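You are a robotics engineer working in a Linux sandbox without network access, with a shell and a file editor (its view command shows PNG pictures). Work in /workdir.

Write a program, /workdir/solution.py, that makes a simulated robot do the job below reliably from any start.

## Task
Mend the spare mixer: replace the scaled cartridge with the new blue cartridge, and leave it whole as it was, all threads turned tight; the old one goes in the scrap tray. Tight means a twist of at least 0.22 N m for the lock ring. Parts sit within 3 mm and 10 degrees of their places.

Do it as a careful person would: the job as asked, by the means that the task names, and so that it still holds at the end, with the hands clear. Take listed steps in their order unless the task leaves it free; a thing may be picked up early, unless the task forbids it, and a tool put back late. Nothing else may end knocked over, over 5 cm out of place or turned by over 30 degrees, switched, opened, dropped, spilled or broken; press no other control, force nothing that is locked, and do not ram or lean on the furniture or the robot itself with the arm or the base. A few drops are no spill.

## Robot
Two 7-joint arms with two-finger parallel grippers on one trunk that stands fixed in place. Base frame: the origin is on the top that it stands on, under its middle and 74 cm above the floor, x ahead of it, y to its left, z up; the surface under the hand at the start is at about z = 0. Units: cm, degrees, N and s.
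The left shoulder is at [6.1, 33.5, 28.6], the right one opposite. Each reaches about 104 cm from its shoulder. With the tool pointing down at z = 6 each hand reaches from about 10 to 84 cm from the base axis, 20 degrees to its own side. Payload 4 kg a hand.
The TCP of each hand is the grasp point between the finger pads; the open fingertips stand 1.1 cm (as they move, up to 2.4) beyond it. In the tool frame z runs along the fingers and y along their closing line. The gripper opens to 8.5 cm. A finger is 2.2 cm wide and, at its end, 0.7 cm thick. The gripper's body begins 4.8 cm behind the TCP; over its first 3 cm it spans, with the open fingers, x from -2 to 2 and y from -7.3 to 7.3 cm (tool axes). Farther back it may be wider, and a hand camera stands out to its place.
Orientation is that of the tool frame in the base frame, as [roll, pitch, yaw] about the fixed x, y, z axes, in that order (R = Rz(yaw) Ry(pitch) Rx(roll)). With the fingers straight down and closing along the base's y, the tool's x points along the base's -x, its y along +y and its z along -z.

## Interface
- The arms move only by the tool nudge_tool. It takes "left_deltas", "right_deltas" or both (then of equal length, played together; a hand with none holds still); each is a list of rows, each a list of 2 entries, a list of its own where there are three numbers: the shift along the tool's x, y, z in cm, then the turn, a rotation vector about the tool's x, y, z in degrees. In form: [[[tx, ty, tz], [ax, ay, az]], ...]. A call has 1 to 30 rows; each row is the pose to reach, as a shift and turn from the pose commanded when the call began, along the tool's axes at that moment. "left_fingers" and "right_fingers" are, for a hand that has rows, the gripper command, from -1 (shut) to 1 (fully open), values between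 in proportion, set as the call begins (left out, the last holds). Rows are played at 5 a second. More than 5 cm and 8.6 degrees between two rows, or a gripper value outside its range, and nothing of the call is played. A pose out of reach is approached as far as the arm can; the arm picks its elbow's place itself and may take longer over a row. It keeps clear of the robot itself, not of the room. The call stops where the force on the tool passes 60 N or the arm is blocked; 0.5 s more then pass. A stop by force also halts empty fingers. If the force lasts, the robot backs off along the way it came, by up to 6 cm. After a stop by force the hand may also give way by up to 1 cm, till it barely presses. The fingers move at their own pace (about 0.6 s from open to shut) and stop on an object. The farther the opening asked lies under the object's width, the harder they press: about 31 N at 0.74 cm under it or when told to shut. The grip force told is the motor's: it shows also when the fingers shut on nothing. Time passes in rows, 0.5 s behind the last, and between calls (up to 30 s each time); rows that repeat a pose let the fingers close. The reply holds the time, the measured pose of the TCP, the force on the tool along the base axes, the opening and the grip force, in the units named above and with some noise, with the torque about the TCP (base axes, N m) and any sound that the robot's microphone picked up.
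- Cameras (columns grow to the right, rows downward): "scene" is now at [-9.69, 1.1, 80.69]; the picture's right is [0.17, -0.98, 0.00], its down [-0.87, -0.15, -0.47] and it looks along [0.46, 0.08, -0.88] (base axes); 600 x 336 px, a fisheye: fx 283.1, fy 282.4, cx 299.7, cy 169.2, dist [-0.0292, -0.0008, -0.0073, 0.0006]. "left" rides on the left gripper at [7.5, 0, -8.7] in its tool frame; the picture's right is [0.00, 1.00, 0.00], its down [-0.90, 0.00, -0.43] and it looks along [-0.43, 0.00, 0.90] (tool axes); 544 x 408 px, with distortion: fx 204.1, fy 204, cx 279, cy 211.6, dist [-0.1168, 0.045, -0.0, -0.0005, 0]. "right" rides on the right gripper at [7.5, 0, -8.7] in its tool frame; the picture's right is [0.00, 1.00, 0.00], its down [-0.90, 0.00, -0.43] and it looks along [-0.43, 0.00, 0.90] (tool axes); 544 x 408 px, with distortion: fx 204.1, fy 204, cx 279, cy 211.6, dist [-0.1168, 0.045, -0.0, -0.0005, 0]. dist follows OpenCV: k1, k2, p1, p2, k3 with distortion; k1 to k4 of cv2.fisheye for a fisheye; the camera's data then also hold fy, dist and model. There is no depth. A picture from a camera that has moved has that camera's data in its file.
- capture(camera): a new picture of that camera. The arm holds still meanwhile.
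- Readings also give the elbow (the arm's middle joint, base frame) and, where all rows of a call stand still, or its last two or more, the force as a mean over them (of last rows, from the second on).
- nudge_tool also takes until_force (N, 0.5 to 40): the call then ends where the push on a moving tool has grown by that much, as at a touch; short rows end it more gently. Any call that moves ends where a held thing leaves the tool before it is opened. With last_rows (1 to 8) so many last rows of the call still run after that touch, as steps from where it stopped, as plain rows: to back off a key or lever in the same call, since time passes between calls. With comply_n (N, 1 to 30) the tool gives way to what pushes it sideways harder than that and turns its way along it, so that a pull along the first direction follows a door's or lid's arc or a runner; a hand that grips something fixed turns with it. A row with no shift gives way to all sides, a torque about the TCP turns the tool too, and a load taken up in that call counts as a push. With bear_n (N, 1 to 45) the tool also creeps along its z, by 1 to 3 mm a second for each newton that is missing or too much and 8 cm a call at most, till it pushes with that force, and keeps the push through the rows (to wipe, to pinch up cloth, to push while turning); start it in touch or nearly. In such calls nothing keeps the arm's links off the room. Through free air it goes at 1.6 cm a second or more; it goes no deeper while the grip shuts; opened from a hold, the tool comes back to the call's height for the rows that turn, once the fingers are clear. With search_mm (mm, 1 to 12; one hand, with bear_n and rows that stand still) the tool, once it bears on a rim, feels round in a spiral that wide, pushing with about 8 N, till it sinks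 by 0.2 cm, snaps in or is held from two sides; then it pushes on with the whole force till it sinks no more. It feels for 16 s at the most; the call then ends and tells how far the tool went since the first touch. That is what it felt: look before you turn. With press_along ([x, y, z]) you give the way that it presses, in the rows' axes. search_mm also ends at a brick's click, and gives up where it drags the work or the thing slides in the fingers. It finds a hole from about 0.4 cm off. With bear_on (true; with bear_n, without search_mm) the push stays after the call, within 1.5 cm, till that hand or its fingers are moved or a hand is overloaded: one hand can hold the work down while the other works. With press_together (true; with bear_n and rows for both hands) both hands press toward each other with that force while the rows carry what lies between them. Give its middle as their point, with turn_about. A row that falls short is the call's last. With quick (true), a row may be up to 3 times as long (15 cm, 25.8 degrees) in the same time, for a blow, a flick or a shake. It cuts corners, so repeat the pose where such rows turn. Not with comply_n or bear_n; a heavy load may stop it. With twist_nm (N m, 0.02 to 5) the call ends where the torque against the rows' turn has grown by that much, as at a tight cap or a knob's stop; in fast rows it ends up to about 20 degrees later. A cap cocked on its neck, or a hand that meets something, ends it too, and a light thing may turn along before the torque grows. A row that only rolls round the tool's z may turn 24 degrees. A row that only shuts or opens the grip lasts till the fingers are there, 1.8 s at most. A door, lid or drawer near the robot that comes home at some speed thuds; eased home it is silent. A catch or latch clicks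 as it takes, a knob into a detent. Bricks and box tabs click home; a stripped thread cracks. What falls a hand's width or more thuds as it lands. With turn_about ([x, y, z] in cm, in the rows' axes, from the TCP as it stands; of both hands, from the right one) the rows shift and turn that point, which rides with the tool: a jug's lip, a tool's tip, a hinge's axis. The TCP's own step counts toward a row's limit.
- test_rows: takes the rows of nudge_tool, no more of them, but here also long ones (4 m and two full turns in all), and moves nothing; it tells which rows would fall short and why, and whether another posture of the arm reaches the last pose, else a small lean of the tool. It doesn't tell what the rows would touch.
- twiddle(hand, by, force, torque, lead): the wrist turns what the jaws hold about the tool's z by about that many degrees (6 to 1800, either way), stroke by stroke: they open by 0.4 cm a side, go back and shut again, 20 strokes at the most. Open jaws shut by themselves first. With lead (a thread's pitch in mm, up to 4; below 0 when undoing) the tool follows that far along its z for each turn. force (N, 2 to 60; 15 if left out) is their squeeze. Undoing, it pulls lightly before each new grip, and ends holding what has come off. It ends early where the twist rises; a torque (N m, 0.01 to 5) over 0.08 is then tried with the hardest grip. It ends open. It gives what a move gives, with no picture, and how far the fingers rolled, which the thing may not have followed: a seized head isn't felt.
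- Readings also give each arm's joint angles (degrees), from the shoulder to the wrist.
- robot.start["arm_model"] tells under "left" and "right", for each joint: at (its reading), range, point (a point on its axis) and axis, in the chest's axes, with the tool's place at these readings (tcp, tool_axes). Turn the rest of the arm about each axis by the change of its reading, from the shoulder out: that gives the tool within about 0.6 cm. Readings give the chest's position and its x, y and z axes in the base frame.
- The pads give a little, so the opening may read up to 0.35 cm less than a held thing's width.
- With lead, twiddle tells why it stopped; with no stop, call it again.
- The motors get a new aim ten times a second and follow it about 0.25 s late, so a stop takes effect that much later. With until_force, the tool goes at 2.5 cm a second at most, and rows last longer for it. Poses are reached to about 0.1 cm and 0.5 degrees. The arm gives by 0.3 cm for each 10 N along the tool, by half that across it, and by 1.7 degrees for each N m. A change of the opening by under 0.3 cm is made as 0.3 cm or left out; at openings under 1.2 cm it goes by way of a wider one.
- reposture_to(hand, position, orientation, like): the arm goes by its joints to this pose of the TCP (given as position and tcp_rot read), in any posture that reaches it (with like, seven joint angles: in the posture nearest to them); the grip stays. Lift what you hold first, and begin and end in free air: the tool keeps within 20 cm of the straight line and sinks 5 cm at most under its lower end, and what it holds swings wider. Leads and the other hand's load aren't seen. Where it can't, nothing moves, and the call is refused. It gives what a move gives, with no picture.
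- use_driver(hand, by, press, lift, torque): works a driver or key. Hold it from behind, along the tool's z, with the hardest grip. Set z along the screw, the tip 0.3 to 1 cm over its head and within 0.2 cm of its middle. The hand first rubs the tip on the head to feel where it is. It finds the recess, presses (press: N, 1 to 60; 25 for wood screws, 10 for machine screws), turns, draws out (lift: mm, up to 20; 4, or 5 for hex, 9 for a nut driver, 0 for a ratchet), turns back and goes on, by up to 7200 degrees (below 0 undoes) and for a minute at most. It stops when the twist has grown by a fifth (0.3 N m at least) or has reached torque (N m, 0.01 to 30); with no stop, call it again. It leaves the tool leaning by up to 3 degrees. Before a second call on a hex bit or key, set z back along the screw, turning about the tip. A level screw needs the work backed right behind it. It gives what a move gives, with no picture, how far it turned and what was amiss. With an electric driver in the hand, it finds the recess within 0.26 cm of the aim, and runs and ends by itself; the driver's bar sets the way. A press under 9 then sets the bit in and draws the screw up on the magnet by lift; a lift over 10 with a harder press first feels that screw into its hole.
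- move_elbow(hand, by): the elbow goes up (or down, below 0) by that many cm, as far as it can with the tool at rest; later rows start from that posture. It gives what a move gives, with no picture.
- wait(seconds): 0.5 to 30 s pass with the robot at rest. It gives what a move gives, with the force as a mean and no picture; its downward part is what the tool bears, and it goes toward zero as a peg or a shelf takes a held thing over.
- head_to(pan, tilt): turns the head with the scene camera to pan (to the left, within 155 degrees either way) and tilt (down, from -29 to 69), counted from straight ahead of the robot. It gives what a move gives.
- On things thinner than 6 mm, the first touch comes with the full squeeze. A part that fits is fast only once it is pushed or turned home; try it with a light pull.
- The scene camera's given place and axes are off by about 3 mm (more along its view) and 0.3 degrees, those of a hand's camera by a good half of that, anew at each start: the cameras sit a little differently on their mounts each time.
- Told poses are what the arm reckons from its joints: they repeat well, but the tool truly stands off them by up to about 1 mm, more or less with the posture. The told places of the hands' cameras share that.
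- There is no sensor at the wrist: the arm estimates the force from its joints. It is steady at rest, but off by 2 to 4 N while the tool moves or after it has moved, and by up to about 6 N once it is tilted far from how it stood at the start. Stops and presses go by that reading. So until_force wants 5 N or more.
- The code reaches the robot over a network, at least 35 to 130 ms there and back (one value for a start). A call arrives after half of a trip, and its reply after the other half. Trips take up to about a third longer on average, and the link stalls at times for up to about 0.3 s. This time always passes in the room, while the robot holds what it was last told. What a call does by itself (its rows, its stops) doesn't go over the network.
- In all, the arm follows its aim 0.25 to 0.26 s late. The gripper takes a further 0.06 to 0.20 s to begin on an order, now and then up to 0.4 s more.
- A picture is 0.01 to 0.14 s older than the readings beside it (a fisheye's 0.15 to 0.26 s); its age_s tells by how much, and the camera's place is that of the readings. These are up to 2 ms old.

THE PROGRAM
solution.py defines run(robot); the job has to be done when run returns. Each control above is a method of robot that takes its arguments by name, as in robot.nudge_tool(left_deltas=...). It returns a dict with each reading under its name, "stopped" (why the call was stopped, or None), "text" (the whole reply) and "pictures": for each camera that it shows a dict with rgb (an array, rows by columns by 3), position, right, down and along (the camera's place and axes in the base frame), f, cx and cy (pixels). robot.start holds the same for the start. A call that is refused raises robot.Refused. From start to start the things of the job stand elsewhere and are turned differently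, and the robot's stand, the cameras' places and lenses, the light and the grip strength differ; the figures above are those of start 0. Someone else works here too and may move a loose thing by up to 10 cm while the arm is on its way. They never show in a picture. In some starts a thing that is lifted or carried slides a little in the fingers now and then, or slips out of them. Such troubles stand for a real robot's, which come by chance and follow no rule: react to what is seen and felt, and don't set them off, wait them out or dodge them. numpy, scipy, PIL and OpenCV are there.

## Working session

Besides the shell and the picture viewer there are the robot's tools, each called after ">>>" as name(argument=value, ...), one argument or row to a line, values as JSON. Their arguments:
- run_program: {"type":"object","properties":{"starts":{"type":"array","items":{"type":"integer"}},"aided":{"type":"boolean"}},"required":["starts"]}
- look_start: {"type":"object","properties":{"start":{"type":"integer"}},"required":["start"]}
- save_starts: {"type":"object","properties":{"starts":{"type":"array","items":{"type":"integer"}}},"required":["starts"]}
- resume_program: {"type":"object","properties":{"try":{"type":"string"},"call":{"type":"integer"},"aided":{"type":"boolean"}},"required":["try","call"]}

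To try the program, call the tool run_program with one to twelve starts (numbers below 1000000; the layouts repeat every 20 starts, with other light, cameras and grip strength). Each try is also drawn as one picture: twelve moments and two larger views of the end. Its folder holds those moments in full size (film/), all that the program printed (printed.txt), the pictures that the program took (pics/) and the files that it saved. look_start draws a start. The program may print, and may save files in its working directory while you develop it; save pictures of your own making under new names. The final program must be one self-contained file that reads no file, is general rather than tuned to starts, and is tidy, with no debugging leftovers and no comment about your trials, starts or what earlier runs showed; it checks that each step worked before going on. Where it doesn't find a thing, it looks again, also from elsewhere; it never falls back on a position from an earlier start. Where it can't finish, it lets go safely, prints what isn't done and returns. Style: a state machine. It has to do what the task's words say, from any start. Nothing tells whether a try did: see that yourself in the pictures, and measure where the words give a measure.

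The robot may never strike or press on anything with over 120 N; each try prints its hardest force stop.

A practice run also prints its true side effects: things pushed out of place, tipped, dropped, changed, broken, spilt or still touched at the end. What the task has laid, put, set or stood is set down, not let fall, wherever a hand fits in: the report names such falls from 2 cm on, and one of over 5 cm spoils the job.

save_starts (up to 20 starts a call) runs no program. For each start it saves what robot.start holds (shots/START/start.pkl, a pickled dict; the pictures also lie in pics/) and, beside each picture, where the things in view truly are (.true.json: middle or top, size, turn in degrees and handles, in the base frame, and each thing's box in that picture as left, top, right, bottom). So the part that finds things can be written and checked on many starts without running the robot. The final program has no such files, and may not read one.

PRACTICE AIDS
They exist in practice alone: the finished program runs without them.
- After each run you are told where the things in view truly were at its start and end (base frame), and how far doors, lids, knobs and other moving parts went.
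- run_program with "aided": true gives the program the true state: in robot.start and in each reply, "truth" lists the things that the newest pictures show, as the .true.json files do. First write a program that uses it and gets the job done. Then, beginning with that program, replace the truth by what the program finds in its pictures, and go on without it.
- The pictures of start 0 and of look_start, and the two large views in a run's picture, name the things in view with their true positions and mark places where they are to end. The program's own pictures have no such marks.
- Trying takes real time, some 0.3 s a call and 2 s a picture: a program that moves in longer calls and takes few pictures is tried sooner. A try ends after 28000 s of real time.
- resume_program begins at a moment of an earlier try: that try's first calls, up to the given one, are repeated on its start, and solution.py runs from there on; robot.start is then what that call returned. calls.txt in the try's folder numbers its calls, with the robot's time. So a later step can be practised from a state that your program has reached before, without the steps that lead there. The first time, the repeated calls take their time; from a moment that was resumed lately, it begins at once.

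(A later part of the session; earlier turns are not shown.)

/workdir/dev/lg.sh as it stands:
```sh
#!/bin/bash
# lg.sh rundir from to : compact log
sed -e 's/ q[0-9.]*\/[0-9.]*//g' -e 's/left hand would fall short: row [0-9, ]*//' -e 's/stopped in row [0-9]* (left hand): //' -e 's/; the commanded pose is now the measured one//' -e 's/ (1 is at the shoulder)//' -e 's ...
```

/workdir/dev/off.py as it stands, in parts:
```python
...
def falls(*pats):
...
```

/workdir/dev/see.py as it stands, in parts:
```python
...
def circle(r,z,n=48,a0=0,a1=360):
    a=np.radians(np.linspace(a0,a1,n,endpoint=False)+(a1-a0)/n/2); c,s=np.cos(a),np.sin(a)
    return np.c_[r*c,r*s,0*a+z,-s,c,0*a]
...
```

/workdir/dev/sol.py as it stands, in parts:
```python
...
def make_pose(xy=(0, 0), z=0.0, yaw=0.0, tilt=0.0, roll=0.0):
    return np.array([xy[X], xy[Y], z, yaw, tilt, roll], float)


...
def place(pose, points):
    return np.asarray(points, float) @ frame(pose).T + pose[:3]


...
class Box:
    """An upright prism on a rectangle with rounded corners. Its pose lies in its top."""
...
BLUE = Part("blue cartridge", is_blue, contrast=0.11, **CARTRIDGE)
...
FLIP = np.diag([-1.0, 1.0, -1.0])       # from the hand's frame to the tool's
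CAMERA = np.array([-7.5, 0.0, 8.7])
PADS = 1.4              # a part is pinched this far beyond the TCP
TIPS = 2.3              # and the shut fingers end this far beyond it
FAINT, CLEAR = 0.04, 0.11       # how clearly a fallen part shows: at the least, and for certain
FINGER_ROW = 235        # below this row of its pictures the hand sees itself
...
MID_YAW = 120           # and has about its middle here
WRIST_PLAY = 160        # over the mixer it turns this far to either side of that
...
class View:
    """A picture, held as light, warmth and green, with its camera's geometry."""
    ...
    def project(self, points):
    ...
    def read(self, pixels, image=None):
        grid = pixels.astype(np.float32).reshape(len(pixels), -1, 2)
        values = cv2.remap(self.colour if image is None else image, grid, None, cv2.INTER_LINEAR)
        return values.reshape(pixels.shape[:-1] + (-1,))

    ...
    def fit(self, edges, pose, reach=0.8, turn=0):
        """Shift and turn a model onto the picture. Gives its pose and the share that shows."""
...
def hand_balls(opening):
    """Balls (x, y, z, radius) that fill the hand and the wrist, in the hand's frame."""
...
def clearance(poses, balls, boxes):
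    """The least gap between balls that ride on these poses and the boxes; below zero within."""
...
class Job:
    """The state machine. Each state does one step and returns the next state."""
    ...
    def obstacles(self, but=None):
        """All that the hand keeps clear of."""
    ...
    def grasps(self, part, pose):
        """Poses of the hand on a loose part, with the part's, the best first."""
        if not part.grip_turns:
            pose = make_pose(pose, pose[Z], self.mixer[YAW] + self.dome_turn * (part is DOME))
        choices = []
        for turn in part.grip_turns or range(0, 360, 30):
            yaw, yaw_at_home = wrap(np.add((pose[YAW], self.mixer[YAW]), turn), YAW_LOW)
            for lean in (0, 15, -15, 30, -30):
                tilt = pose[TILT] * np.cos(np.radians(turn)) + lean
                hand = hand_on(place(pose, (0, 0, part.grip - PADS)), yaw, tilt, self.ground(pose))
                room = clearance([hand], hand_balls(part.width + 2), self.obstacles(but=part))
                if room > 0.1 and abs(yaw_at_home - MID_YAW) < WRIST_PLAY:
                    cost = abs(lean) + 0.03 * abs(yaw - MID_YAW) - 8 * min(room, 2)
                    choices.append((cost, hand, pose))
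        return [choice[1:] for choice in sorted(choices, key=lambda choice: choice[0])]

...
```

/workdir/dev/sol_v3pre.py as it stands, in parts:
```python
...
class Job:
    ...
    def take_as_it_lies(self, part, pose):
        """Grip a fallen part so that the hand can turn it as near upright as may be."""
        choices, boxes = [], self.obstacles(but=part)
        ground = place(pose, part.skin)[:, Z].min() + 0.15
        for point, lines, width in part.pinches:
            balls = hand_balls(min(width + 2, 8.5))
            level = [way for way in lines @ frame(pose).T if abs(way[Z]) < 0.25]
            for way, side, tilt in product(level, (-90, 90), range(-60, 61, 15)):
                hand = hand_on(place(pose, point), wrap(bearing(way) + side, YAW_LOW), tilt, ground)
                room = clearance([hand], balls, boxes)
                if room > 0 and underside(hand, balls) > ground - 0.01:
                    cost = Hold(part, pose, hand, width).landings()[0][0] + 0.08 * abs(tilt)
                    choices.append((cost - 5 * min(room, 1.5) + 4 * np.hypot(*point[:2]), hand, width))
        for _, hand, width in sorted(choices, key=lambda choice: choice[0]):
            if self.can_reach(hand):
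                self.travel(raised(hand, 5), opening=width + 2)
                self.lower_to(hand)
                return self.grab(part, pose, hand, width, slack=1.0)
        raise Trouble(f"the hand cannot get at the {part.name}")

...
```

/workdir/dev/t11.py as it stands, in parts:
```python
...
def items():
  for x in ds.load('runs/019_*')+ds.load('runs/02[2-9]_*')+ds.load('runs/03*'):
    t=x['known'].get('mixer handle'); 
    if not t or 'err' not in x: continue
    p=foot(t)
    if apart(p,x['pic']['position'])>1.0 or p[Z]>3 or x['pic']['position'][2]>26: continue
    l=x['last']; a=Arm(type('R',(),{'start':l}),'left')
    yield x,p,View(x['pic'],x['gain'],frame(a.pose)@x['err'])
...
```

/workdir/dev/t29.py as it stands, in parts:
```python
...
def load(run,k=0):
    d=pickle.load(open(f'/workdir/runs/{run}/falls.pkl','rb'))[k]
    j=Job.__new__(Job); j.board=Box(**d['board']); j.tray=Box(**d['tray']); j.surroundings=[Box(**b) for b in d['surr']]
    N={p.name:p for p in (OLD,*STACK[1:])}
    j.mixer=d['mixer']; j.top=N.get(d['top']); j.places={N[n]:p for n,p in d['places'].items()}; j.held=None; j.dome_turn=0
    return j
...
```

```bash
cd /workdir; dev/lg.sh 073_start3338 1 200 200
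```

```text
FIND_WORK call 0 t 0.0 handle
SURVEY call 4 t 5.5 handle
 look_into_mixer [30.22 -6.6 0. 89.67 0. 0. ] handle err [ 0.12 -0.13] -0.3 tilt 0
 look_into_mixer [30.02 -6.39 0. 90.84 0. 0. ] handle err [-0.08 0.08] 0.8 tilt 0
INSPECT call 13 t 15.8 handle
 look_into_mixer [30.12 -6.5 0. 89.33 0. 0. ] handle err [ 0.02 -0.03] -0.7 tilt 0
TAKE_OFF call 16 t 19.5 handle
 touch 21.68 lowest 20.83
 feel handle 0.0
 grab handle [30.09 -6.51 19.66 89. 0. -0.1 ] [ 0. 0. -2.59] 3.41
PUT_AWAY call 24 t 32.9 handle
 heard 34.0 pop
 !! STOP 27 36.5 [20.05, -15.9, 24.21] the held thing left the tool
 heard 36.5 thud
 !! INHAND 36.5 mixer handle [ 2.6 -4.69 20.98] tilt 176 [24.8, -15.1, 2.1] op 0.0
 ## put_away: the handle has slipped
RECOVER call 27 t 36.5 dome cover
INSPECT call 31 t 41.9 dome cover
 look_into_mixer [30.12 -6.5 0. 88.89 0. 0. ] dome cover err [ 0.02 -0.03] -1.1 tilt 0
RETRIEVE call 34 t 44.4 dome cover
 fallen handle [ 28.26 -14.79 3.45 188.49 -3.1 175.43] 0.272 4.2
 search handle [ 28.26 -14.79 3.45 188.49 -3.1 175.43] TRUE [[24.8, -15.1, 2.1], 7.0, 176]
 stands_ready False
 !! MOVED 103.6 mixer handle [24.9, -15.2, 2.1] 8.0 -> [25.2, -15.2, 2.1] 8.0 176
 grab handle [ 23.76 -15.39 2.97 188.7 68. 0.6 ] [-2.36 0.13 -4.45] 1.61
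 unreachable (row 7: joint 6, 7 at its end; short by 0.2 cm and 26.0 degrees; another postur
    (+1)
 !! INHAND 115.0 mixer handle [0.12 0.02 0.03] tilt 112 [21.3, 5.6, 22.0] op 1.61
 !! INHAND 121.1 mixer handle [-0.08 0.05 -0.03] tilt 48 [35.7, 13.4, 11.0] op 1.61
 touch 6.33 lowest 0.0 true-believed [-1.28 -1.82 5.12 0.69 95.3 ] off axis 
 !! MOVED 129.1 mixer handle [35.7, 13.4, 5.7] -121.0 -> [37.5, 16.3, 1.9] -121.0 18
 release [ 38.58 18.08 8.57 238.9 -60.1 -0.2 ]
INSPECT call 75 t 130.3 dome cover
 straighten [17.7, 33.9, -71.7, 83.0, -147.8, -86.0, 32.3] -> [51.7, 18.2, -9.3, 84.2, 2.7, 77.7, -1.0] 15.2 []
 look_into_mixer [30.3 -6.5 0. 90.05 0. 0. ] dome cover err [-0. 0.07] 0.0 tilt 0
RETRIEVE call 82 t 154.4 dome cover
 fallen handle [35.67 13.15 1.69 58.88 18.47 -0.18] 0.344 3.4
 search handle [35.67 13.15 1.69 58.88 18.47 -0.18] TRUE [[37.5, 16.3, 1.9], -121.0, 18]
 measure handle [35.71 13.14 1.58 58.39 19. 0. ] err [ 0.1 -0.01] -0.6 tilt 18
 stands_ready True
INSPECT call 109 t 193.3 dome cover
 look_into_mixer [30.3 -6.53 0. 90.16 0. 0. ] dome cover err [-0. 0.04] 0.2 tilt 0
TAKE_OFF call 112 t 196.4 dome cover
 touch 19.1 lowest 18.25
 feel dome cover 0.0
 grab dome cover [30.28 -6.53 16.36 90.4 -0.2 0. ] [-0.01 0. -2.49] 5.51
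PUT_AWAY call 121 t 211.1 dome cover
 heard 212.4 pop
 touch 3.58 lowest 0.0 true-believed [ 0.03 0.01 -0.04 0.1 -0.2 ] off axis 
 release [ 20.06 -16.1 8.09 89.9 0.1 -0. ]
INSPECT call 128 t 226.0 lock ring
 look_into_mixer [30.28 -6.53 0. 89.26 0. 0. ] lock ring err [-0.02 0.04] -0.7 tilt 0
UNSCREW call 132 t 229.7 lock ring
 touch 18.17 lowest 17.3
 feel lock ring 0.0
 roll 20 yaw 35.0 z 16.4 T 0.05 F [-0.4, -0.7, 1.9] False -70.0
 roll 220 yaw 255.4 z 16.49 T 0.1 F [-1.1, -3.8, 1.2] False 151.0
 roll -240 yaw 14.8 z 16.46 T 0.02 F [-2.1, -0.4, 0.9] False 151.0
 roll 240 yaw 255.2 z 16.54 T -0.11 F [-0.7, -1.8, 0.2] False 31.0
 roll -240 yaw 14.7 z 16.54 T 0.07 F [-1.0, -0.7, 0.3] False 31.0
 roll 240 yaw 255.1 z 16.68 T -0.06 F [-4.4, -2.1, 0.0] False -89.0
 roll -240 yaw 15.0 z 16.69 T 0.0 F [-1.7, -0.1, 1.1] False -89.0
 roll 240 yaw 255.3 z 16.77 T -0.05 F [-3.7, -0.8, 1.0] False 152.0
 roll -240 yaw 14.7 z 16.78 T 0.09 F [-1.9, 0.5, 0.9] False 152.0
 roll 240 yaw 254.8 z 16.8 T -0.03 F [-3.1, 1.6, 1.8] False 31.0
 !! MOVED 305.4 lock ring [30.3, -6.5, 15.4] 31.0 -> [30.3, -6.4, 16.8] 31.0 0
PUT_AWAY call 167 t 305.4 lock ring
 touch 3.29 lowest 0.0 true-believed [ 0.01 0. 0.01 -43.4 0. ] off axis 
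 release [ 20.12 -23.65 7.81 269.4 0. -0.3 ]
INSPECT call 174 t 320.6 blue cartridge
 look_into_mixer [30.28 -6.55 0. 90.47 0. 0. ] scaled cartridge err [0.08 0.02] 0.5 tilt 0
TAKE_OFF call 178 t 327.9 scaled cartridge
 touch 21.01 lowest 20.1
 feel scaled cartridge 0.0
 grab scaled cartridge [30.29 -6.51 19.08 90.1 0. -0.3 ] [-0.03 0. -7.35] 0.88
PUT_AWAY call 189 t 346.2 scaled cartridge
 touch 8.71 lowest 0.0 true-believed [ 0.06 0.1 0.04 0.3 -0.1 ] off axis 
 release [ 34.99 -24.48 13.22 90.7 0.1 -0.2 ]
INSPECT call 196 t 361.1 None
 look_into_mixer [30.31 -6.54 0. 89.2 0. 0. ] None err [0.11 0.03] -0.8 tilt 0
SCRAP call 199 t 364.1 None
INSPECT call 202 t 366.6 None
 look_into_mixer [30.3 -6.53 0. 90.43 0. 0. ] None err [0.1 0.04] 0.4 tilt 0
PUT_ON call 205 t 369.2 None
 measure blue cartridge [25.4 15.74 1. 29.62 0. 0. ] err [-0.03 -0.03] -0.4 tilt 0
 still_there True
 still_there True
 grab blue cartridge [ 25.41 15.72 8.4 119.7 -0.3 -0.1 ] [ 0.02 -0. -7.39] 0.91
 !! STOP 215 380.2 [25.4, 15.81, 18.55] the held thing left the tool
 ## put_on: the blue cartridge has slipped
RECOVER call 215 t 380.2 None
INSPECT call 219 t 385.6 None
 look_into_mixer [30.28 -6.54 0. 89.19 0. 0. ] None err [0.08 0.03] -0.8 tilt 0
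RETRIEVE call 222 t 387.7 None
 !! MOVED 396.4 blue cartridge [24.4, 15.2, 4.4] -150.0 -> [27.3, 11.0, 4.4] -150.0 0
 unreachable (row 2: joint 4 at its end; short by 7.6 cm and 36.0 degrees; another posture of the ar
    (+5)
 fallen blue cartridge [ 27.41 11.09 1.1 268.33 0.14 -0.05] 0.277 3.0
 search blue cartridge [ 27.41 11.09 1.1 268.33 0.14 -0.05] TRUE [[27.3, 11.0, 4.4], -150.0, 0]
 measure blue cartridge [27.47 11.08 1. 29.71 0. 0. ] err [0.04 0. ] -0.3 tilt 0
 stands_ready True
INSPECT call 256 t 427.5 None
 look_into_mixer [30.28 -6.52 0. 90.48 0. 0. ] None err [0.08 0.05] 0.5 tilt 0
PUT_ON call 259 t 430.3 None
 measure blue cartridge [27.47 11.06 1. 29.53 0. 0. ] err [ 0.04 -0.01] -0.5 tilt 0
 still_there True
 still_there False
 measure blue cartridge [27.46 11.07 1. 29.73 0. 0. ] err [ 0.03 -0. ] -0.3 tilt 0
 still_there True
 still_there False
 measure blue cartridge [27.46 11.06 1. 29.35 0. 0. ] err [ 0.03 -0.02] -0.7 tilt 0
 still_there True
 still_there False
 measure blue cartridge [27.46 11.05 1. 29.59 0. 0. ] err [ 0.03 -0.02] -0.4 tilt 0
 still_there True
 still_there False
 ## put_on: the blue cartridge does not keep its place
RECOVER call 300 t 467.7 None
INSPECT call 304 t 473.8 None
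 look_into_mixer [30.3 -6.53 0. 89.52 0. 0. ] None err [0.1 0.04] -0.5 tilt 0
RETRIEVE call 307 t 475.8 None
 unreachable (row 3: joint 4 at its end; short by 1.7 cm and 8.0 degrees; another posture of the arm reach
 fallen blue cartridge [ 27.47 11.11 1.04 224.09 0.31 0.1 ] 0.272 4.2
 search blue cartridge [ 27.47 11.11 1.04 224.09 0.31 0.1 ] TRUE [[27.3, 11.0, 4.4], -150.0, 0]
 measure blue cartridge [27.47 11.08 1. 30.17 0. 0. ] err [0.04 0.01] 0.2 tilt 0
 stands_ready True
INSPECT call 335 t 510.0 None
 look_into_mixer [30.29 -6.54 0. 89.96 0. 0. ] None err [0.09 0.03] -0.0 tilt 0
PUT_ON call 338 t 512.8 None
 measure blue cartridge [27.46 11.08 1. 29.13 0. 0. ] err [0.03 0.01] -0.9 tilt 0
 still_there True
 still_there True
 grab blue cartridge [ 27.27 11.36 8.44 119.5 15. 0. ] [ 1.6 -0. -7.27] 0.91
 touch 19.8 lowest 18.39 true-believed [ 0.01 0. -0.56 0.2 1. ] off axis [0.1 0.06]
 release [ 28.75 -6.51 24.15 179.8 15.2 0.1 ]
INSPECT call 357 t 541.7 None
 look_into_mixer [30.3 -6.53 0. 89.47 0. 0. ] blue cartridge err [0.1 0.04] -0.5 tilt 0
PRESS_HOME call 361 t 546.9 blue cartridge
 touch 21.0 lowest 20.1
 feel blue cartridge 0.0
INSPECT call 367 t 559.1 blue cartridge
 straighten [18.7, 31.4, -66.7, 83.2, 28.9, 83.9, 5.1] -> [50.9, 18.6, -10.7, 83.8, 3.4, 78.1, -1.8] 4.2 []
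 look_into_mixer [30.28 -6.52 0. 89.4 0. 0. ] blue cartridge err [-0.02 0.05] -0.6 tilt 0
PUT_ON call 373 t 567.1 blue cartridge
 measure lock ring [ 20.17 -23.71 1. -90.74 0. 0. ] err [-0.03 -0.01] 43.3 tilt 0
 still_there True
 still_there True
 grab lock ring [ 20.2 -23.7 3.24 119.7 0.1 0.1 ] [ 0.02 -0. -2.27] 4.89
 touch 17.18 lowest 15.57 true-believed [ -0. 0.12 -0.36 132.3 -0.22] off axis [0. 0.07]
 release [ 30.27 -6.52 21.72 119.7 0.2 0.1 ]
INSPECT call 388 t 591.1 blue cartridge
 look_into_mixer [30.27 -6.52 0. 89.29 0. 0. ] lock ring err [-0.03 0.05] -0.7 tilt 0
TIGHTEN call 391 t 593.1 lock ring
 touch 16.78 lowest 15.8
 roll -240 yaw 14.9 z 16.69 T 0.07 F [-1.5, 0.2, 1.6] False 161.0
 roll 240 yaw 255.4 z 16.66 T 0.01 F [-2.6, -0.9, 1.2] False 161.0
 roll -240 yaw 14.5 z 16.65 T 0.12 F [-3.7, -2.1, 0.2] False -79.0
 roll 240 yaw 255.1 z 16.64 T -0.05 F [-1.6, 0.8, 0.8] False -79.0
 roll -240 yaw 14.7 z 16.5 T -0.02 F [-2.1, -1.9, 1.3] False 41.0
 roll 240 yaw 255.1 z 16.46 T -0.03 F [-1.4, -0.2, 1.0] False 41.0
 roll -240 yaw 14.5 z 16.47 T -0.13 F [-0.5, -3.9, 0.8] False 160.0
 roll 241 yaw 255.6 z 16.39 T -0.01 F [-2.0, 0.2, 0.9] False 160.0
 !! STOP 419 668.5 [30.27, -6.52, 16.42] the torque grew by the amount asked
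 roll -240 yaw 119.6 z 16.42 T 0.02 F [-1.5, -1.1, 0.4] True 20.0
 !! STOP 420 669.4 [30.27, -6.52, 16.42] the torque grew by the amount asked
 !! MOVED 669.4 blue cartridge [30.3, -6.6, 15.2] -90.0 -> [30.3, -6.6, 15.2] -96.0 0
 !! MOVED 669.4 spare mixer [30.3, -1.7, 8.1] -90.0 -> [30.7, -1.7, 8.1] -96.0 0
 roll -105 yaw 118.3 z 16.42 T -0.18 F [0.7, 2.0, 1.5] True 18.0
 !! STOP 421 670.2 [30.25, -6.5, 16.4] the torque grew by the amount asked
 !! MOVED 670.2 blue cartridge [30.3, -6.6, 15.2] -96.0 -> [30.3, -6.5, 15.2] -92.0 0
 !! MOVED 670.2 spare mixer [30.7, -1.7, 8.1] -96.0 -> [30.4, -1.6, 8.1] -92.0 0
 roll -103 yaw 116.6 z 16.4 T -0.1 F [-1.3, 2.1, 2.1] True 15.0
 !! MOVED 671.9 blue cartridge [30.3, -6.5, 15.2] -92.0 -> [30.3, -6.4, 15.2] -105.0 0
 !! MOVED 671.9 spare mixer [30.4, -1.6, 8.1] -92.0 -> [31.5, -1.6, 8.1] -104.0 0
 roll -20 yaw 98.6 z 16.38 T 0.62 F [1.0, 0.2, 0.7] False 2.0
 release [30.26 -6.55 20.91 97.4 0.2 0.1 ]
 touch 18.15 lowest 17.3
 feel lock ring 0.0
INSPECT call 429 t 684.0 lock ring
 straighten [104.0, 29.5, 73.6, 86.4, -28.6, 84.8, 60.6] -> [52.0, 18.3, -9.2, 84.1, 2.8, 77.8, -1.3] 5.1 []
 look_into_mixer [30.25 -6.32 0. 74.81 0. 0. ] lock ring err [-0.07 0.01] -1.2 tilt 0
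PUT_ON call 435 t 693.1 lock ring
 measure dome cover [ 20.07 -16.08 1. 90.16 0. 0. ] err [-0.03 0.02] 0.2 tilt 0
 still_there True
 still_there True
 grab dome cover [ 20.05 -16.08 3.51 104.7 0. 0.1 ] [-0.01 0. -2.47] 5.49
 touch 16.43 lowest 15.52 true-believed [ 0.06 0.05 -0.01 15.3 0.09] off axis [-0.02 0.03]
 release [ 30.16 -6.31 20.95 104.7 0.1 -0.1 ]
INSPECT call 453 t 719.0 lock ring
 look_into_mixer [30.27 -6.3 0. 74.81 0. 0. ] dome cover err [-0.05 0.02] -1.2 tilt 0
PRESS_HOME call 456 t 720.8 dome cover
 touch 19.22 lowest 18.25
 heard 731.1 snap
 feel dome cover 0.0
INSPECT call 462 t 732.0 dome cover
 look_into_mixer [30.28 -6.36 0. 74.83 0. 0. ] dome cover err [-0.04 -0.03] -1.2 tilt 0
PUT_ON call 465 t 733.9 dome cover
 measure handle [35.68 13.18 1.58 58.44 19. 0. ] err [-0.03 0.03] -0.6 tilt 18
 still_there True
 still_there True
```

```bash
cd /workdir; for f in $(ls -d runs/0[4-7]*_start* ); do [ -f $f/log.txt ] && grep -B1 "roll -20 " $f/log.txt | grep -v "^--" | sed -e 's/ q[0-9.]*\/[0-9.]*//g' | awk -v f=$f '{printf "%s %s | ", (NR==1? f:""), $0} END {if (NR) print ""}' | sed -e 's/F \[[^]]*\]//g' -e 's/  */ /g' | cut -c1-190; done | tail -70
```

```text
runs/040_start12 roll -102 yaw 113.9 z 16.32 T -0.16 True -31.0 | roll -20 yaw 94.2 z 16.32 T 0.07 False -31.0 | 
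runs/040_start14 roll -86 yaw 99.0 z 16.32 T -0.4 True 19.0 | roll -20 yaw 80.0 z 16.3 T 0.11 False 19.0 | 
runs/040_start15 roll -90 yaw 103.8 z 16.2 T -0.07 True 139.0 | roll -20 yaw 84.4 z 16.17 T 0.07 False 138.0 | 
runs/040_start7 roll -101 yaw 114.0 z 16.32 T -0.68 True 11.0 | roll -20 yaw 95.5 z 16.31 T 0.08 False 11.0 | 
runs/042_start1 roll -101 yaw 113.9 z 16.4 T -0.14 True 103.0 | roll -20 yaw 94.2 z 16.38 T 0.05 False 103.0 | 
runs/047_start15 roll -105 yaw 116.3 z 16.35 T -0.78 True -8.0 | roll -20 yaw 98.3 z 16.35 T 0.11 False -8.0 | 
runs/047_start3 roll -100 yaw 112.9 z 16.41 T -0.6 True -12.0 | roll -20 yaw 94.4 z 16.39 T 0.34 False -13.0 | 
runs/051_start102 roll -95 yaw 107.9 z 16.26 T -0.55 True 29.0 | roll -20 yaw 90.1 z 16.23 T 0.68 False 21.0 | 
runs/051_start104 roll -94 yaw 107.1 z 16.36 T -0.62 True 27.0 | roll -20 yaw 88.4 z 16.37 T 0.24 False 27.0 | 
runs/051_start108 roll -92 yaw 99.6 z 16.3 T -0.29 True 24.0 | roll -20 yaw 80.7 z 16.29 T 0.42 False 24.0 | 
runs/051_start110 roll -109 yaw 120.4 z 16.3 T 0.05 True 20.0 | roll -20 yaw 100.2 z 16.26 T 0.24 False 20.0 | 
runs/051_start113 roll -91 yaw 105.2 z 16.38 T 0.24 True 27.0 | roll -20 yaw 85.4 z 16.34 T 0.24 False 26.0 | 
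runs/051_start115 roll -92 yaw 104.3 z 16.32 T -0.73 True 22.0 | roll -20 yaw 86.3 z 16.31 T 0.47 False 22.0 | 
runs/051_start118 roll -91 yaw 104.0 z 16.37 T -1.08 True 24.0 | roll -20 yaw 85.7 z 16.34 T 0.12 False 24.0 | 
runs/051_start119 roll -105 yaw 100.8 z 16.26 T -0.28 True 24.0 | roll -20 yaw 81.3 z 16.25 T 0.04 False 24.0 | 
runs/052_start120 roll -97 yaw 109.3 z 16.33 T -0.99 True 6.0 | roll -20 yaw 91.5 z 16.32 T 0.3 False 5.0 | 
runs/052_start121 roll -93 yaw 107.4 z 16.3 T -0.19 True -172.0 | roll -20 yaw 87.5 z 16.27 T 0.28 False -172.0 | 
runs/052_start128 roll -91 yaw 103.7 z 16.36 T -0.39 True 24.0 | roll -20 yaw 84.9 z 16.36 T 0.25 False 23.0 | 
runs/052_start129 roll -98 yaw 108.0 z 16.22 T 0.02 True 31.0 | roll -20 yaw 88.5 z 16.2 T 0.36 False 29.0 | 
runs/052_start132 roll -96 yaw 108.0 z 16.35 T -0.41 True 29.0 | roll -20 yaw 89.7 z 16.33 T 0.28 False 23.0 | 
runs/062_start3311 roll -104 yaw 116.8 z 16.32 T -0.22 True 38.0 | roll -20 yaw 98.1 z 16.27 T 0.35 False 31.0 | 
runs/064_start104 roll -93 yaw 105.8 z 16.41 T -0.18 True 27.0 | roll -20 yaw 86.6 z 16.39 T 0.26 False 27.0 | 
runs/064_start108 roll -91 yaw 105.3 z 16.31 T 0.18 True 27.0 | roll -20 yaw 85.8 z 16.29 T 0.04 False 25.0 | 
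runs/064_start110 roll -106 yaw 118.8 z 16.32 T -0.06 True 17.0 | roll -20 yaw 99.6 z 16.3 T 0.11 False 15.0 | 
runs/064_start113 roll -89 yaw 102.7 z 16.32 T 0.16 True 25.0 | roll -20 yaw 82.6 z 16.3 T 0.19 False 23.0 | 
runs/064_start115 roll -95 yaw 108.0 z 16.4 T -0.13 True 28.0 | roll -20 yaw 89.2 z 16.37 T 0.43 False 25.0 | 
runs/064_start118 roll -92 yaw 105.6 z 16.38 T -0.65 True 26.0 | roll -20 yaw 86.9 z 16.32 T -0.02 False 22.0 | 
runs/064_start119 roll -95 yaw 107.2 z 16.38 T -0.56 True 27.0 | roll -20 yaw 88.8 z 16.35 T 0.17 False 27.0 | 
runs/065_start102 !! MOVED 1074.1 spare mixer [34.8, 8.4, 8.1] -88.0 -> [35.2, 8.4, 8.1] -93.0 0 | roll -20 yaw 101.0 z 16.25 T 0.63 False -82.0 | 
runs/065_start104 roll -107 yaw 121.1 z 16.41 T 0.05 True 66.0 | roll -20 yaw 101.6 z 16.37 T 0.25 False 65.0 | 
runs/065_start113 roll -98 yaw 112.3 z 16.32 T 0.03 True 103.0 | roll -20 yaw 92.4 z 16.29 T 0.38 False 103.0 | 
runs/065_start115 roll -102 yaw 114.9 z 16.33 T -0.74 True 78.0 | roll -20 yaw 97.2 z 16.32 T 0.51 False 78.0 | 
runs/065_start118 roll -101 yaw 115.1 z 16.34 T -0.3 True 37.0 | roll -20 yaw 95.3 z 16.3 T -0.07 False 37.0 | 
runs/065_start119 roll -87 yaw 99.7 z 16.29 T -0.39 True 22.0 | roll -20 yaw 80.6 z 16.3 T -0.17 False 22.0 | 
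runs/066_start104 roll -92 yaw 105.7 z 16.27 T -0.39 True 27.0 | roll -20 yaw 86.8 z 16.25 T 0.21 False 26.0 | 
runs/066_start113 roll -95 yaw 107.7 z 16.35 T -0.09 True 29.0 | roll -20 yaw 88.5 z 16.32 T 0.17 False 28.0 | 
runs/066_start115 roll -100 yaw 113.5 z 16.37 T -0.48 True 57.0 | roll -20 yaw 94.5 z 16.34 T 0.39 False 56.0 | 
runs/066_start119 roll -88 yaw 102.0 z 16.35 T -0.45 True 23.0 | roll -20 yaw 82.8 z 16.35 T 0.04 False 23.0 | 
runs/070_start102 roll -103 yaw 115.8 z 16.35 T -0.75 True -99.0 | roll -20 yaw 98.1 z 16.33 T 0.42 False -99.0 | 
runs/070_start104 roll -90 yaw 103.8 z 16.27 T -0.02 True 25.0 | roll -20 yaw 84.3 z 16.25 T 0.4 False 25.0 | 
runs/070_start108 roll -91 yaw 104.2 z 16.3 T -0.04 True 26.0 | roll -20 yaw 84.7 z 16.29 T 0.24 False 24.0 | 
runs/070_start118 roll -96 yaw 108.8 z 16.35 T -0.7 True 30.0 | roll -20 yaw 90.3 z 16.32 T 0.18 False 24.0 | 
runs/070_start119 roll -107 yaw 119.7 z 16.28 T -0.36 True 26.0 | roll -20 yaw 100.9 z 16.26 T 0.46 False 25.0 | 
runs/073_start3338 !! MOVED 671.9 spare mixer [30.4, -1.6, 8.1] -92.0 -> [31.5, -1.6, 8.1] -104.0 0 | roll -20 yaw 98.6 z 16.38 T 0.62 False 2.0 | 
```

```bash
cd /workdir; ls runs/073_start3338 runs/073_start3338/pics | head -30; grep -n "still_there" runs/073_start3338/log.txt | cut -c1-120; sed -n 255,275p runs/073_start3338/calls.txt | cut -c1-160
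```

```text
runs/073_start3338:
calls.txt
data.pkl
falls.pkl
film
film.png
log.txt
pics
printed.txt
solution.py

runs/073_start3338/pics:
000_left.json
000_left.png
000_right.json
000_right.png
000_scene.json
000_scene.png
002_scene.json
002_scene.png
008_left.json
008_left.png
011_left.json
011_left.png
015_left.json
015_left.png
018_left.json
018_left.png
041_left.json
041_left.png
86: q0.61/0.03   still_there True
87: q0.79/0.09   still_there True
110: q0.71/0.12   still_there True
111: q0.26/0.93   still_there False
113: q0.70/0.06   still_there True
114: q0.20/0.91   still_there False
116: q0.72/0.07   still_there True
117: q0.25/0.87   still_there False
119: q0.70/0.13   still_there True
120: q0.24/0.88   still_there False
135: q0.81/0.03   still_there True
136: q0.74/0.08   still_there True
150: q0.70/0.05   still_there True
151: q0.72/0.21   still_there True
188: q0.66/0.09   still_there True
189: q0.56/0.15   still_there True
203: q0.88/0.01   still_there True
204: q0.80/0.25   still_there True
255 427.6 s capture
256 427.7 s test_rows
257 427.8 s test_rows
258 430.3 s nudge_tool
259 430.4 s capture
260 430.4 s test_rows
261 433.0 s nudge_tool
262 433.1 s capture
263 433.2 s test_rows
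264 435.1 s nudge_tool
265 435.2 s capture
266 437.9 s nudge_tool
267 438.0 s capture
268 438.1 s test_rows
269 439.0 s nudge_tool
270 441.0 s nudge_tool
271 441.0 s capture
272 441.1 s test_rows
273 443.1 s nudge_tool
274 443.1 s capture
275 446.1 s nudge_tool
```

```bash
cd /workdir; ls runs/073_start3338/film; ls runs/073_start3338/pics | grep -E "^(26|27|34|35)" | grep png | tr '\n' ' '; python3 - <<'E'
import cv2,glob,numpy as np
d='/workdir/runs/073_start3338/pics/'
fs=sorted(glob.glob(d+'26*_left.png'))+sorted(glob.glob(d+'21*_left.png'))
print(fs)
ims=[cv2.imread(f) for f in fs[:6]]
for im,f in zip(ims,fs): cv2.putText(im,f[-12:],(5,20),0,0.6,(0,0,255),2)
while len(ims)<6: ims.append(0*ims[0])
cv2.imwrite('/workdir/dev/tmp_a.png',np.vstack([np.hstack(ims[:3]),np.hstack(ims[3:6])]))
E
```

```text
00_0s.png
01_33s.png
02_60s.png
03_99s.png
04_128s.png
05_196s.png
06_251s.png
07_352s.png
08_435s.png
09_599s.png
10_702s.png
11_789s.png
261_left.png 265_left.png 269_left.png 279_left.png 340_left.png 347_left.png 350_left.png 354_left.png 358_left.png ['/workdir/runs/073_start3338/pics/261_left.png', '/workdir/runs/073_start3338/pics/265_left.png', '/workdir/runs/073_start3338/pics/269_left.png', '/workdir/runs/073_start3338/pics/211_left.png', '/workdir/runs/073_start3338/pics/214_left.png']
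```

View /workdir/dev/tmp_a.png

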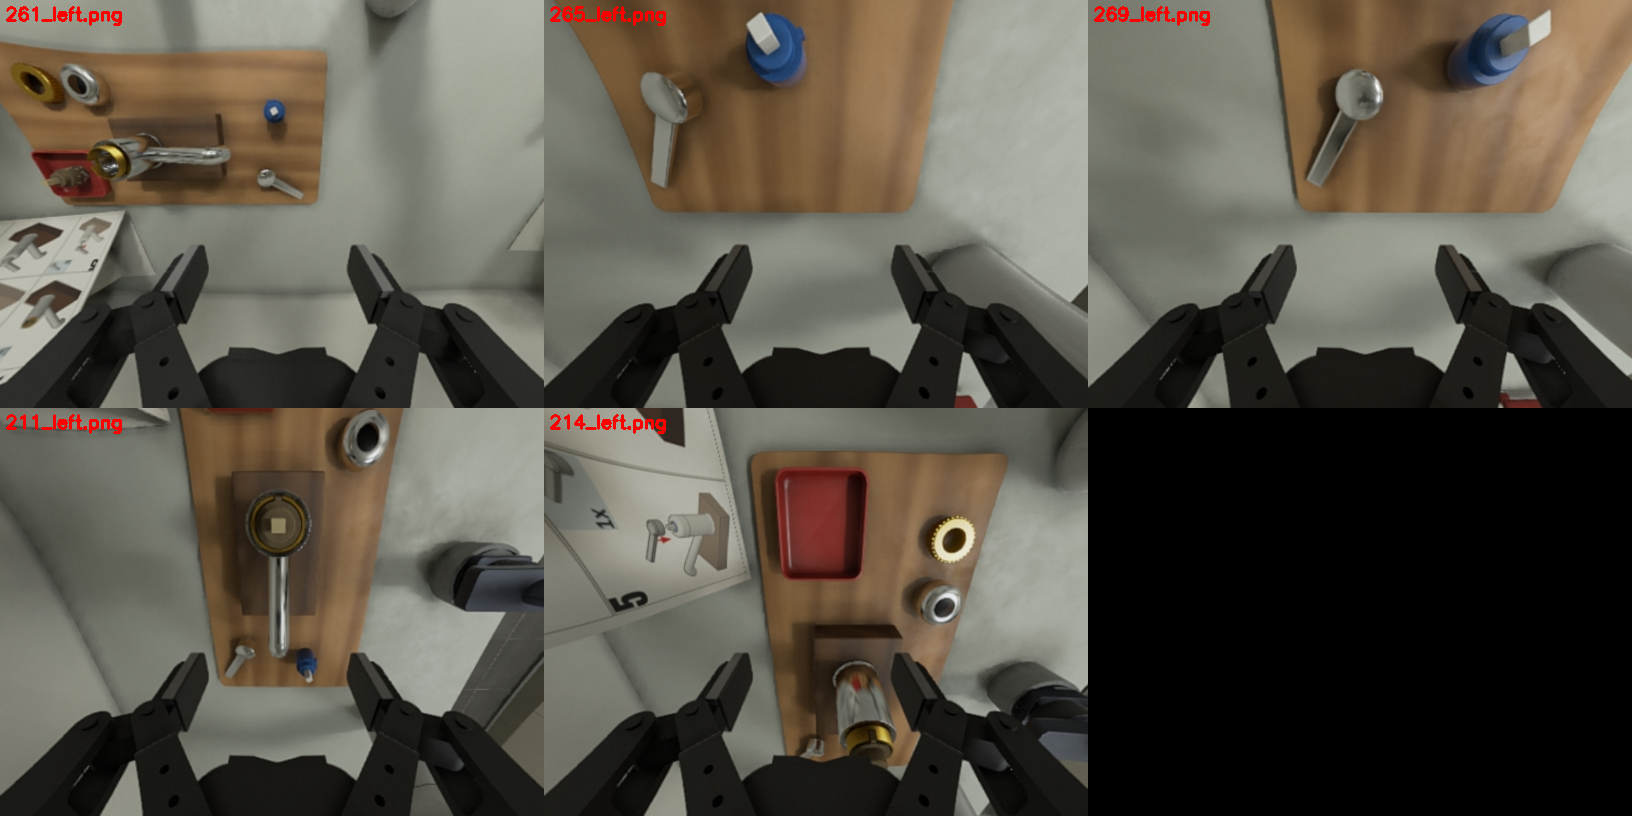

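View /workdir/runs/073_start3338/film.png

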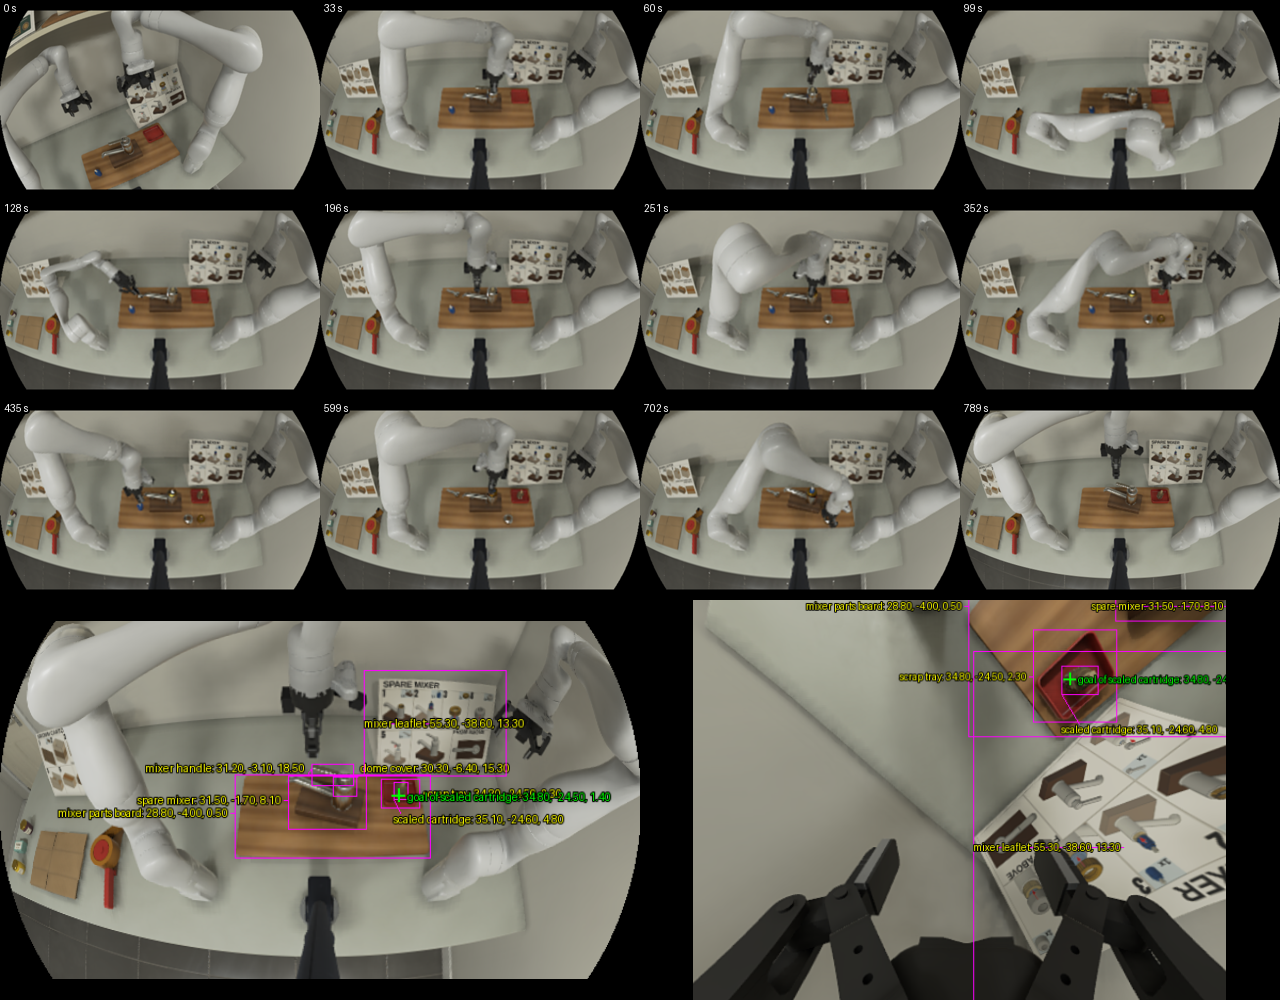

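```bash
cd /workdir; cat > dev/st1.py <<'E'
import pickle,cv2,numpy as np,sys
sys.path.insert(0,'/workdir/dev')
import sol
from sol import *
D=pickle.load(open('/workdir/runs/073_start3338/data.pkl','rb'))
sel=[d for d in D if d['state']=='put_on' and 205<d['call']<350]
ims=[]
for d in sel:
    print(d['call'],d['last']['left_position'],d['last']['left_tcp_rot'],d['last']['left_opening'])
for c in sys.argv[1:]:
    d=[x for x in sel if x['call']==int(c)][0]
    R=Rotation.from_euler('xyz',d['last']['left_tcp_rot'],degrees=True).as_matrix()@FLIP
    v=View(d['pic'],d['gain'],R@d['err'])
    pose=make_pose((27.47,11.06),1,29.53) if int(c)>250 else make_pose((25.4,15.74),1,29.62)
    seen,q=v.fit(BLUE.edges[:2],pose); print(c,seen,q)
    im=cv2.resize(d['pic']['rgb'][60:300,160:400,::-1].copy(),None,fx=3,fy=3,interpolation=cv2.INTER_CUBIC)
    for P,col in ((pose,(0,255,0)),(seen,(0,0,255))):
        for e,_ in BLUE.edges:
            for p in v.project(place(P,e[:,:3])):
                cv2.circle(im,(int((p[0]-160+.5)*3),int((p[1]-60+.5)*3)),1,col,-1)
    ims.append(im)
cv2.imwrite('/workdir/dev/tmp_a.png',np.hstack(ims))
E
python3 dev/st1.py 267 2>&1 | tail -30
```

```text
208 [25.23, 23.45, 13.65] [179.7, 0.0, -89.9] 8.53
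211 [25.4, 15.71, 13.4] [179.9, -0.2, -60.3] 2.89
213 [25.41, 15.72, 8.39] [-179.9, 0.3, -60.3] 2.89
262 [27.49, 18.64, 13.49] [-179.9, -0.2, -90.2] 8.53
265 [27.51, 11.02, 13.39] [-180.0, -0.3, -60.2] 2.96
267 [27.49, 11.04, 8.46] [-179.8, 0.2, -60.2] 2.96
271 [27.49, 18.58, 13.55] [179.9, -0.2, -89.9] 8.48
274 [27.45, 11.06, 13.41] [179.9, 0.1, -60.6] 2.91
276 [27.49, 11.07, 8.43] [179.9, 0.1, -60.1] 2.91
280 [27.46, 18.56, 13.56] [-179.7, -0.1, -90.0] 8.53
283 [27.48, 11.12, 13.36] [-180.0, 0.4, -60.7] 2.91
288 [27.45, 11.05, 8.47] [180.0, 0.4, -60.7] 2.96
292 [27.38, 18.62, 13.63] [-179.8, -0.1, -89.7] 8.48
295 [27.47, 11.03, 13.39] [-179.9, 0.1, -60.6] 2.89
300 [27.47, 11.01, 8.34] [179.9, -0.2, -60.5] 2.83
341 [27.46, 18.66, 13.61] [-179.9, 0.0, -89.8] 8.48
344 [27.25, 11.41, 13.35] [-180.0, -14.9, -61.0] 2.91
348 [27.27, 11.36, 8.44] [180.0, -15.0, -60.5] 2.91
267 [26.80121036 10.42430503  1.         29.53        0.          0.        ] 0.25833333333333336
```

```bash
cd /workdir; python3 dev/st1.py 213 267 2>&1 | tail -2
```

```text
213 [25.36253845 15.82040352  1.         29.62        0.          0.        ] 0.8
267 [26.80121036 10.42430503  1.         29.53        0.          0.        ] 0.25833333333333336
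```

View /workdir/dev/tmp_a.png

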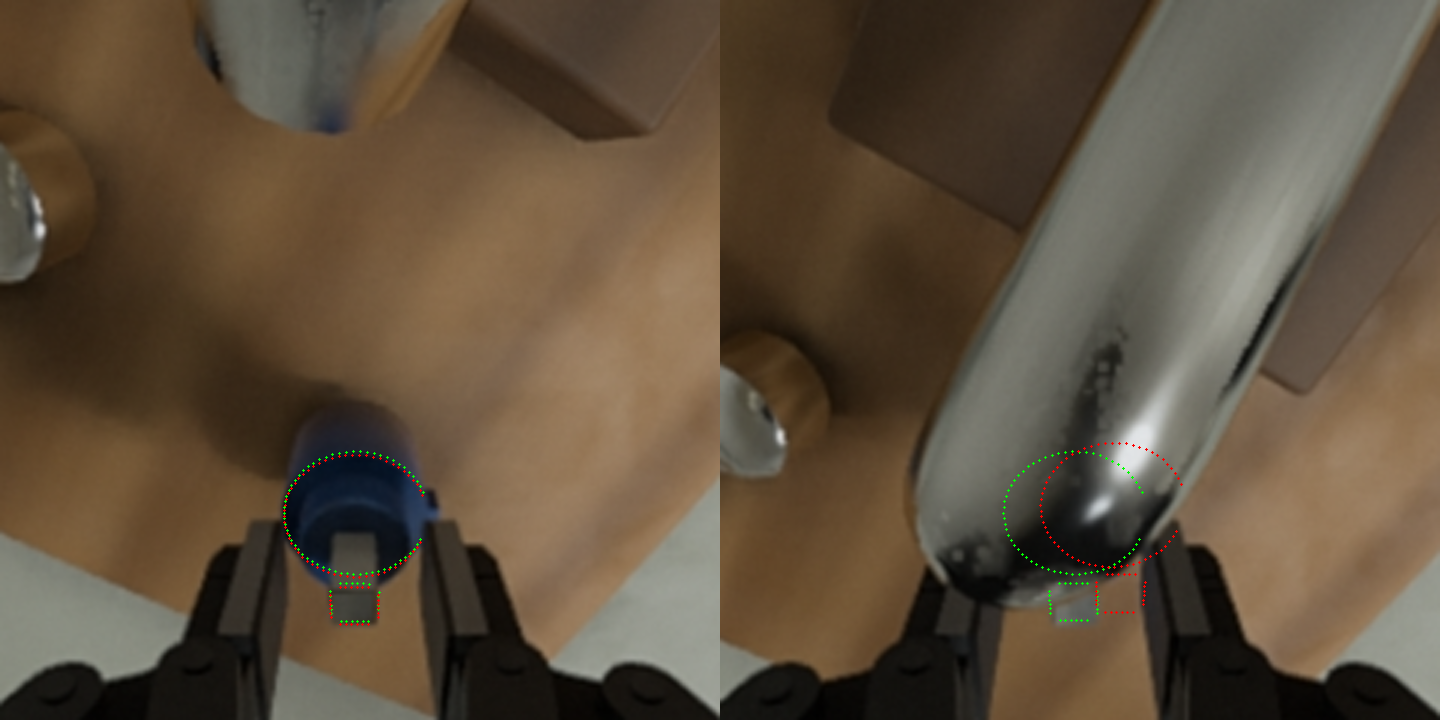

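```bash
cd /workdir; python3 - <<'E'
s=open('dev/sol.py').read()
old="""TIPS = 2.3              # and the shut fingers end this far beyond it
"""
new=old+"""SIGHT = np.linspace((*CAMERA, 0.6), (0, 0, -PADS, 0.6), 8)      # balls from the camera to the pads
"""
assert s.count(old)==1; s=s.replace(old,new)
old="""        choices = []
        for turn in part.grip_turns or range(0, 360, 30):
"""
new="""        choices, boxes = [], self.obstacles(but=part)
        for turn in part.grip_turns or range(0, 360, 30):
"""
assert s.count(old)==1; s=s.replace(old,new)
old="""                room = clearance([hand], hand_balls(part.width + 2), self.obstacles(but=part))
                if room > 0.1 and abs(yaw_at_home - MID_YAW) < WRIST_PLAY:
                    cost = abs(lean) + 0.03 * abs(yaw - MID_YAW) - 8 * min(room, 2)
                    choices.append((cost, hand, pose))
"""
new="""                room = clearance([hand], hand_balls(part.width + 2), boxes)
                if room > 0.1 and abs(yaw_at_home - MID_YAW) < WRIST_PLAY:
                    blind = clearance([hand], SIGHT, boxes) < 0
                    cost = abs(lean) + 0.03 * abs(yaw - MID_YAW) - 8 * min(room, 2) + 25 * blind
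                    choices.append((cost, hand, pose))
"""
assert s.count(old)==1; s=s.replace(old,new)
open('dev/sol.py','w').write(s)
E
awk 'length>100{print FILENAME": "FNR}' dev/sol.py
cat > dev/st2.py <<'E'
import pickle,numpy as np,sys
sys.path.insert(0,'/workdir/dev')
import sol, sol_v10
F=pickle.load(open('/workdir/runs/073_start3338/falls.pkl','rb'))[-1]
for m in (sol_v10,sol):
    j=m.Job.__new__(m.Job)
    j.mixer=F['mixer']; j.board=m.Box(**F['board']); j.tray=m.Box(**F['tray']); j.surroundings=[m.Box(**b) for b in F['surr']]
    j.top=None; j.dome_turn=0; parts={p.name:p for p in (m.OLD,m.BLUE,m.RING,m.DOME,m.HANDLE)}
    j.places={parts[k]:v for k,v in F['places'].items()}
    for pose in (m.make_pose((27.47,11.06),1,29.53), m.make_pose((25.4,15.74),1,29.62)):
        print(m.__name__,[np.round(h[3:5]).tolist() for h,_ in j.grasps(m.BLUE,pose)[:5]])
E
python3 dev/st2.py
```

```text
sol_v10 [[120.0, 0.0], [120.0, 15.0], [300.0, 0.0], [300.0, -15.0], [120.0, 30.0]]
sol_v10 [[120.0, 0.0], [300.0, 0.0], [210.0, 0.0], [30.0, 0.0], [120.0, 15.0]]
sol [[300.0, 0.0], [300.0, -15.0], [120.0, 30.0], [300.0, -30.0], [120.0, 0.0]]
sol [[120.0, 0.0], [300.0, 0.0], [210.0, 0.0], [30.0, 0.0], [120.0, 15.0]]
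```

```bash
cd /workdir; cp dev/sol.py solution.py; cp dev/sol.py dev/sol_v11.py; python3 -m pyflakes solution.py 2>/dev/null; python3 -c "import ast;ast.parse(open('solution.py').read())"
```

```text
(no output)
```

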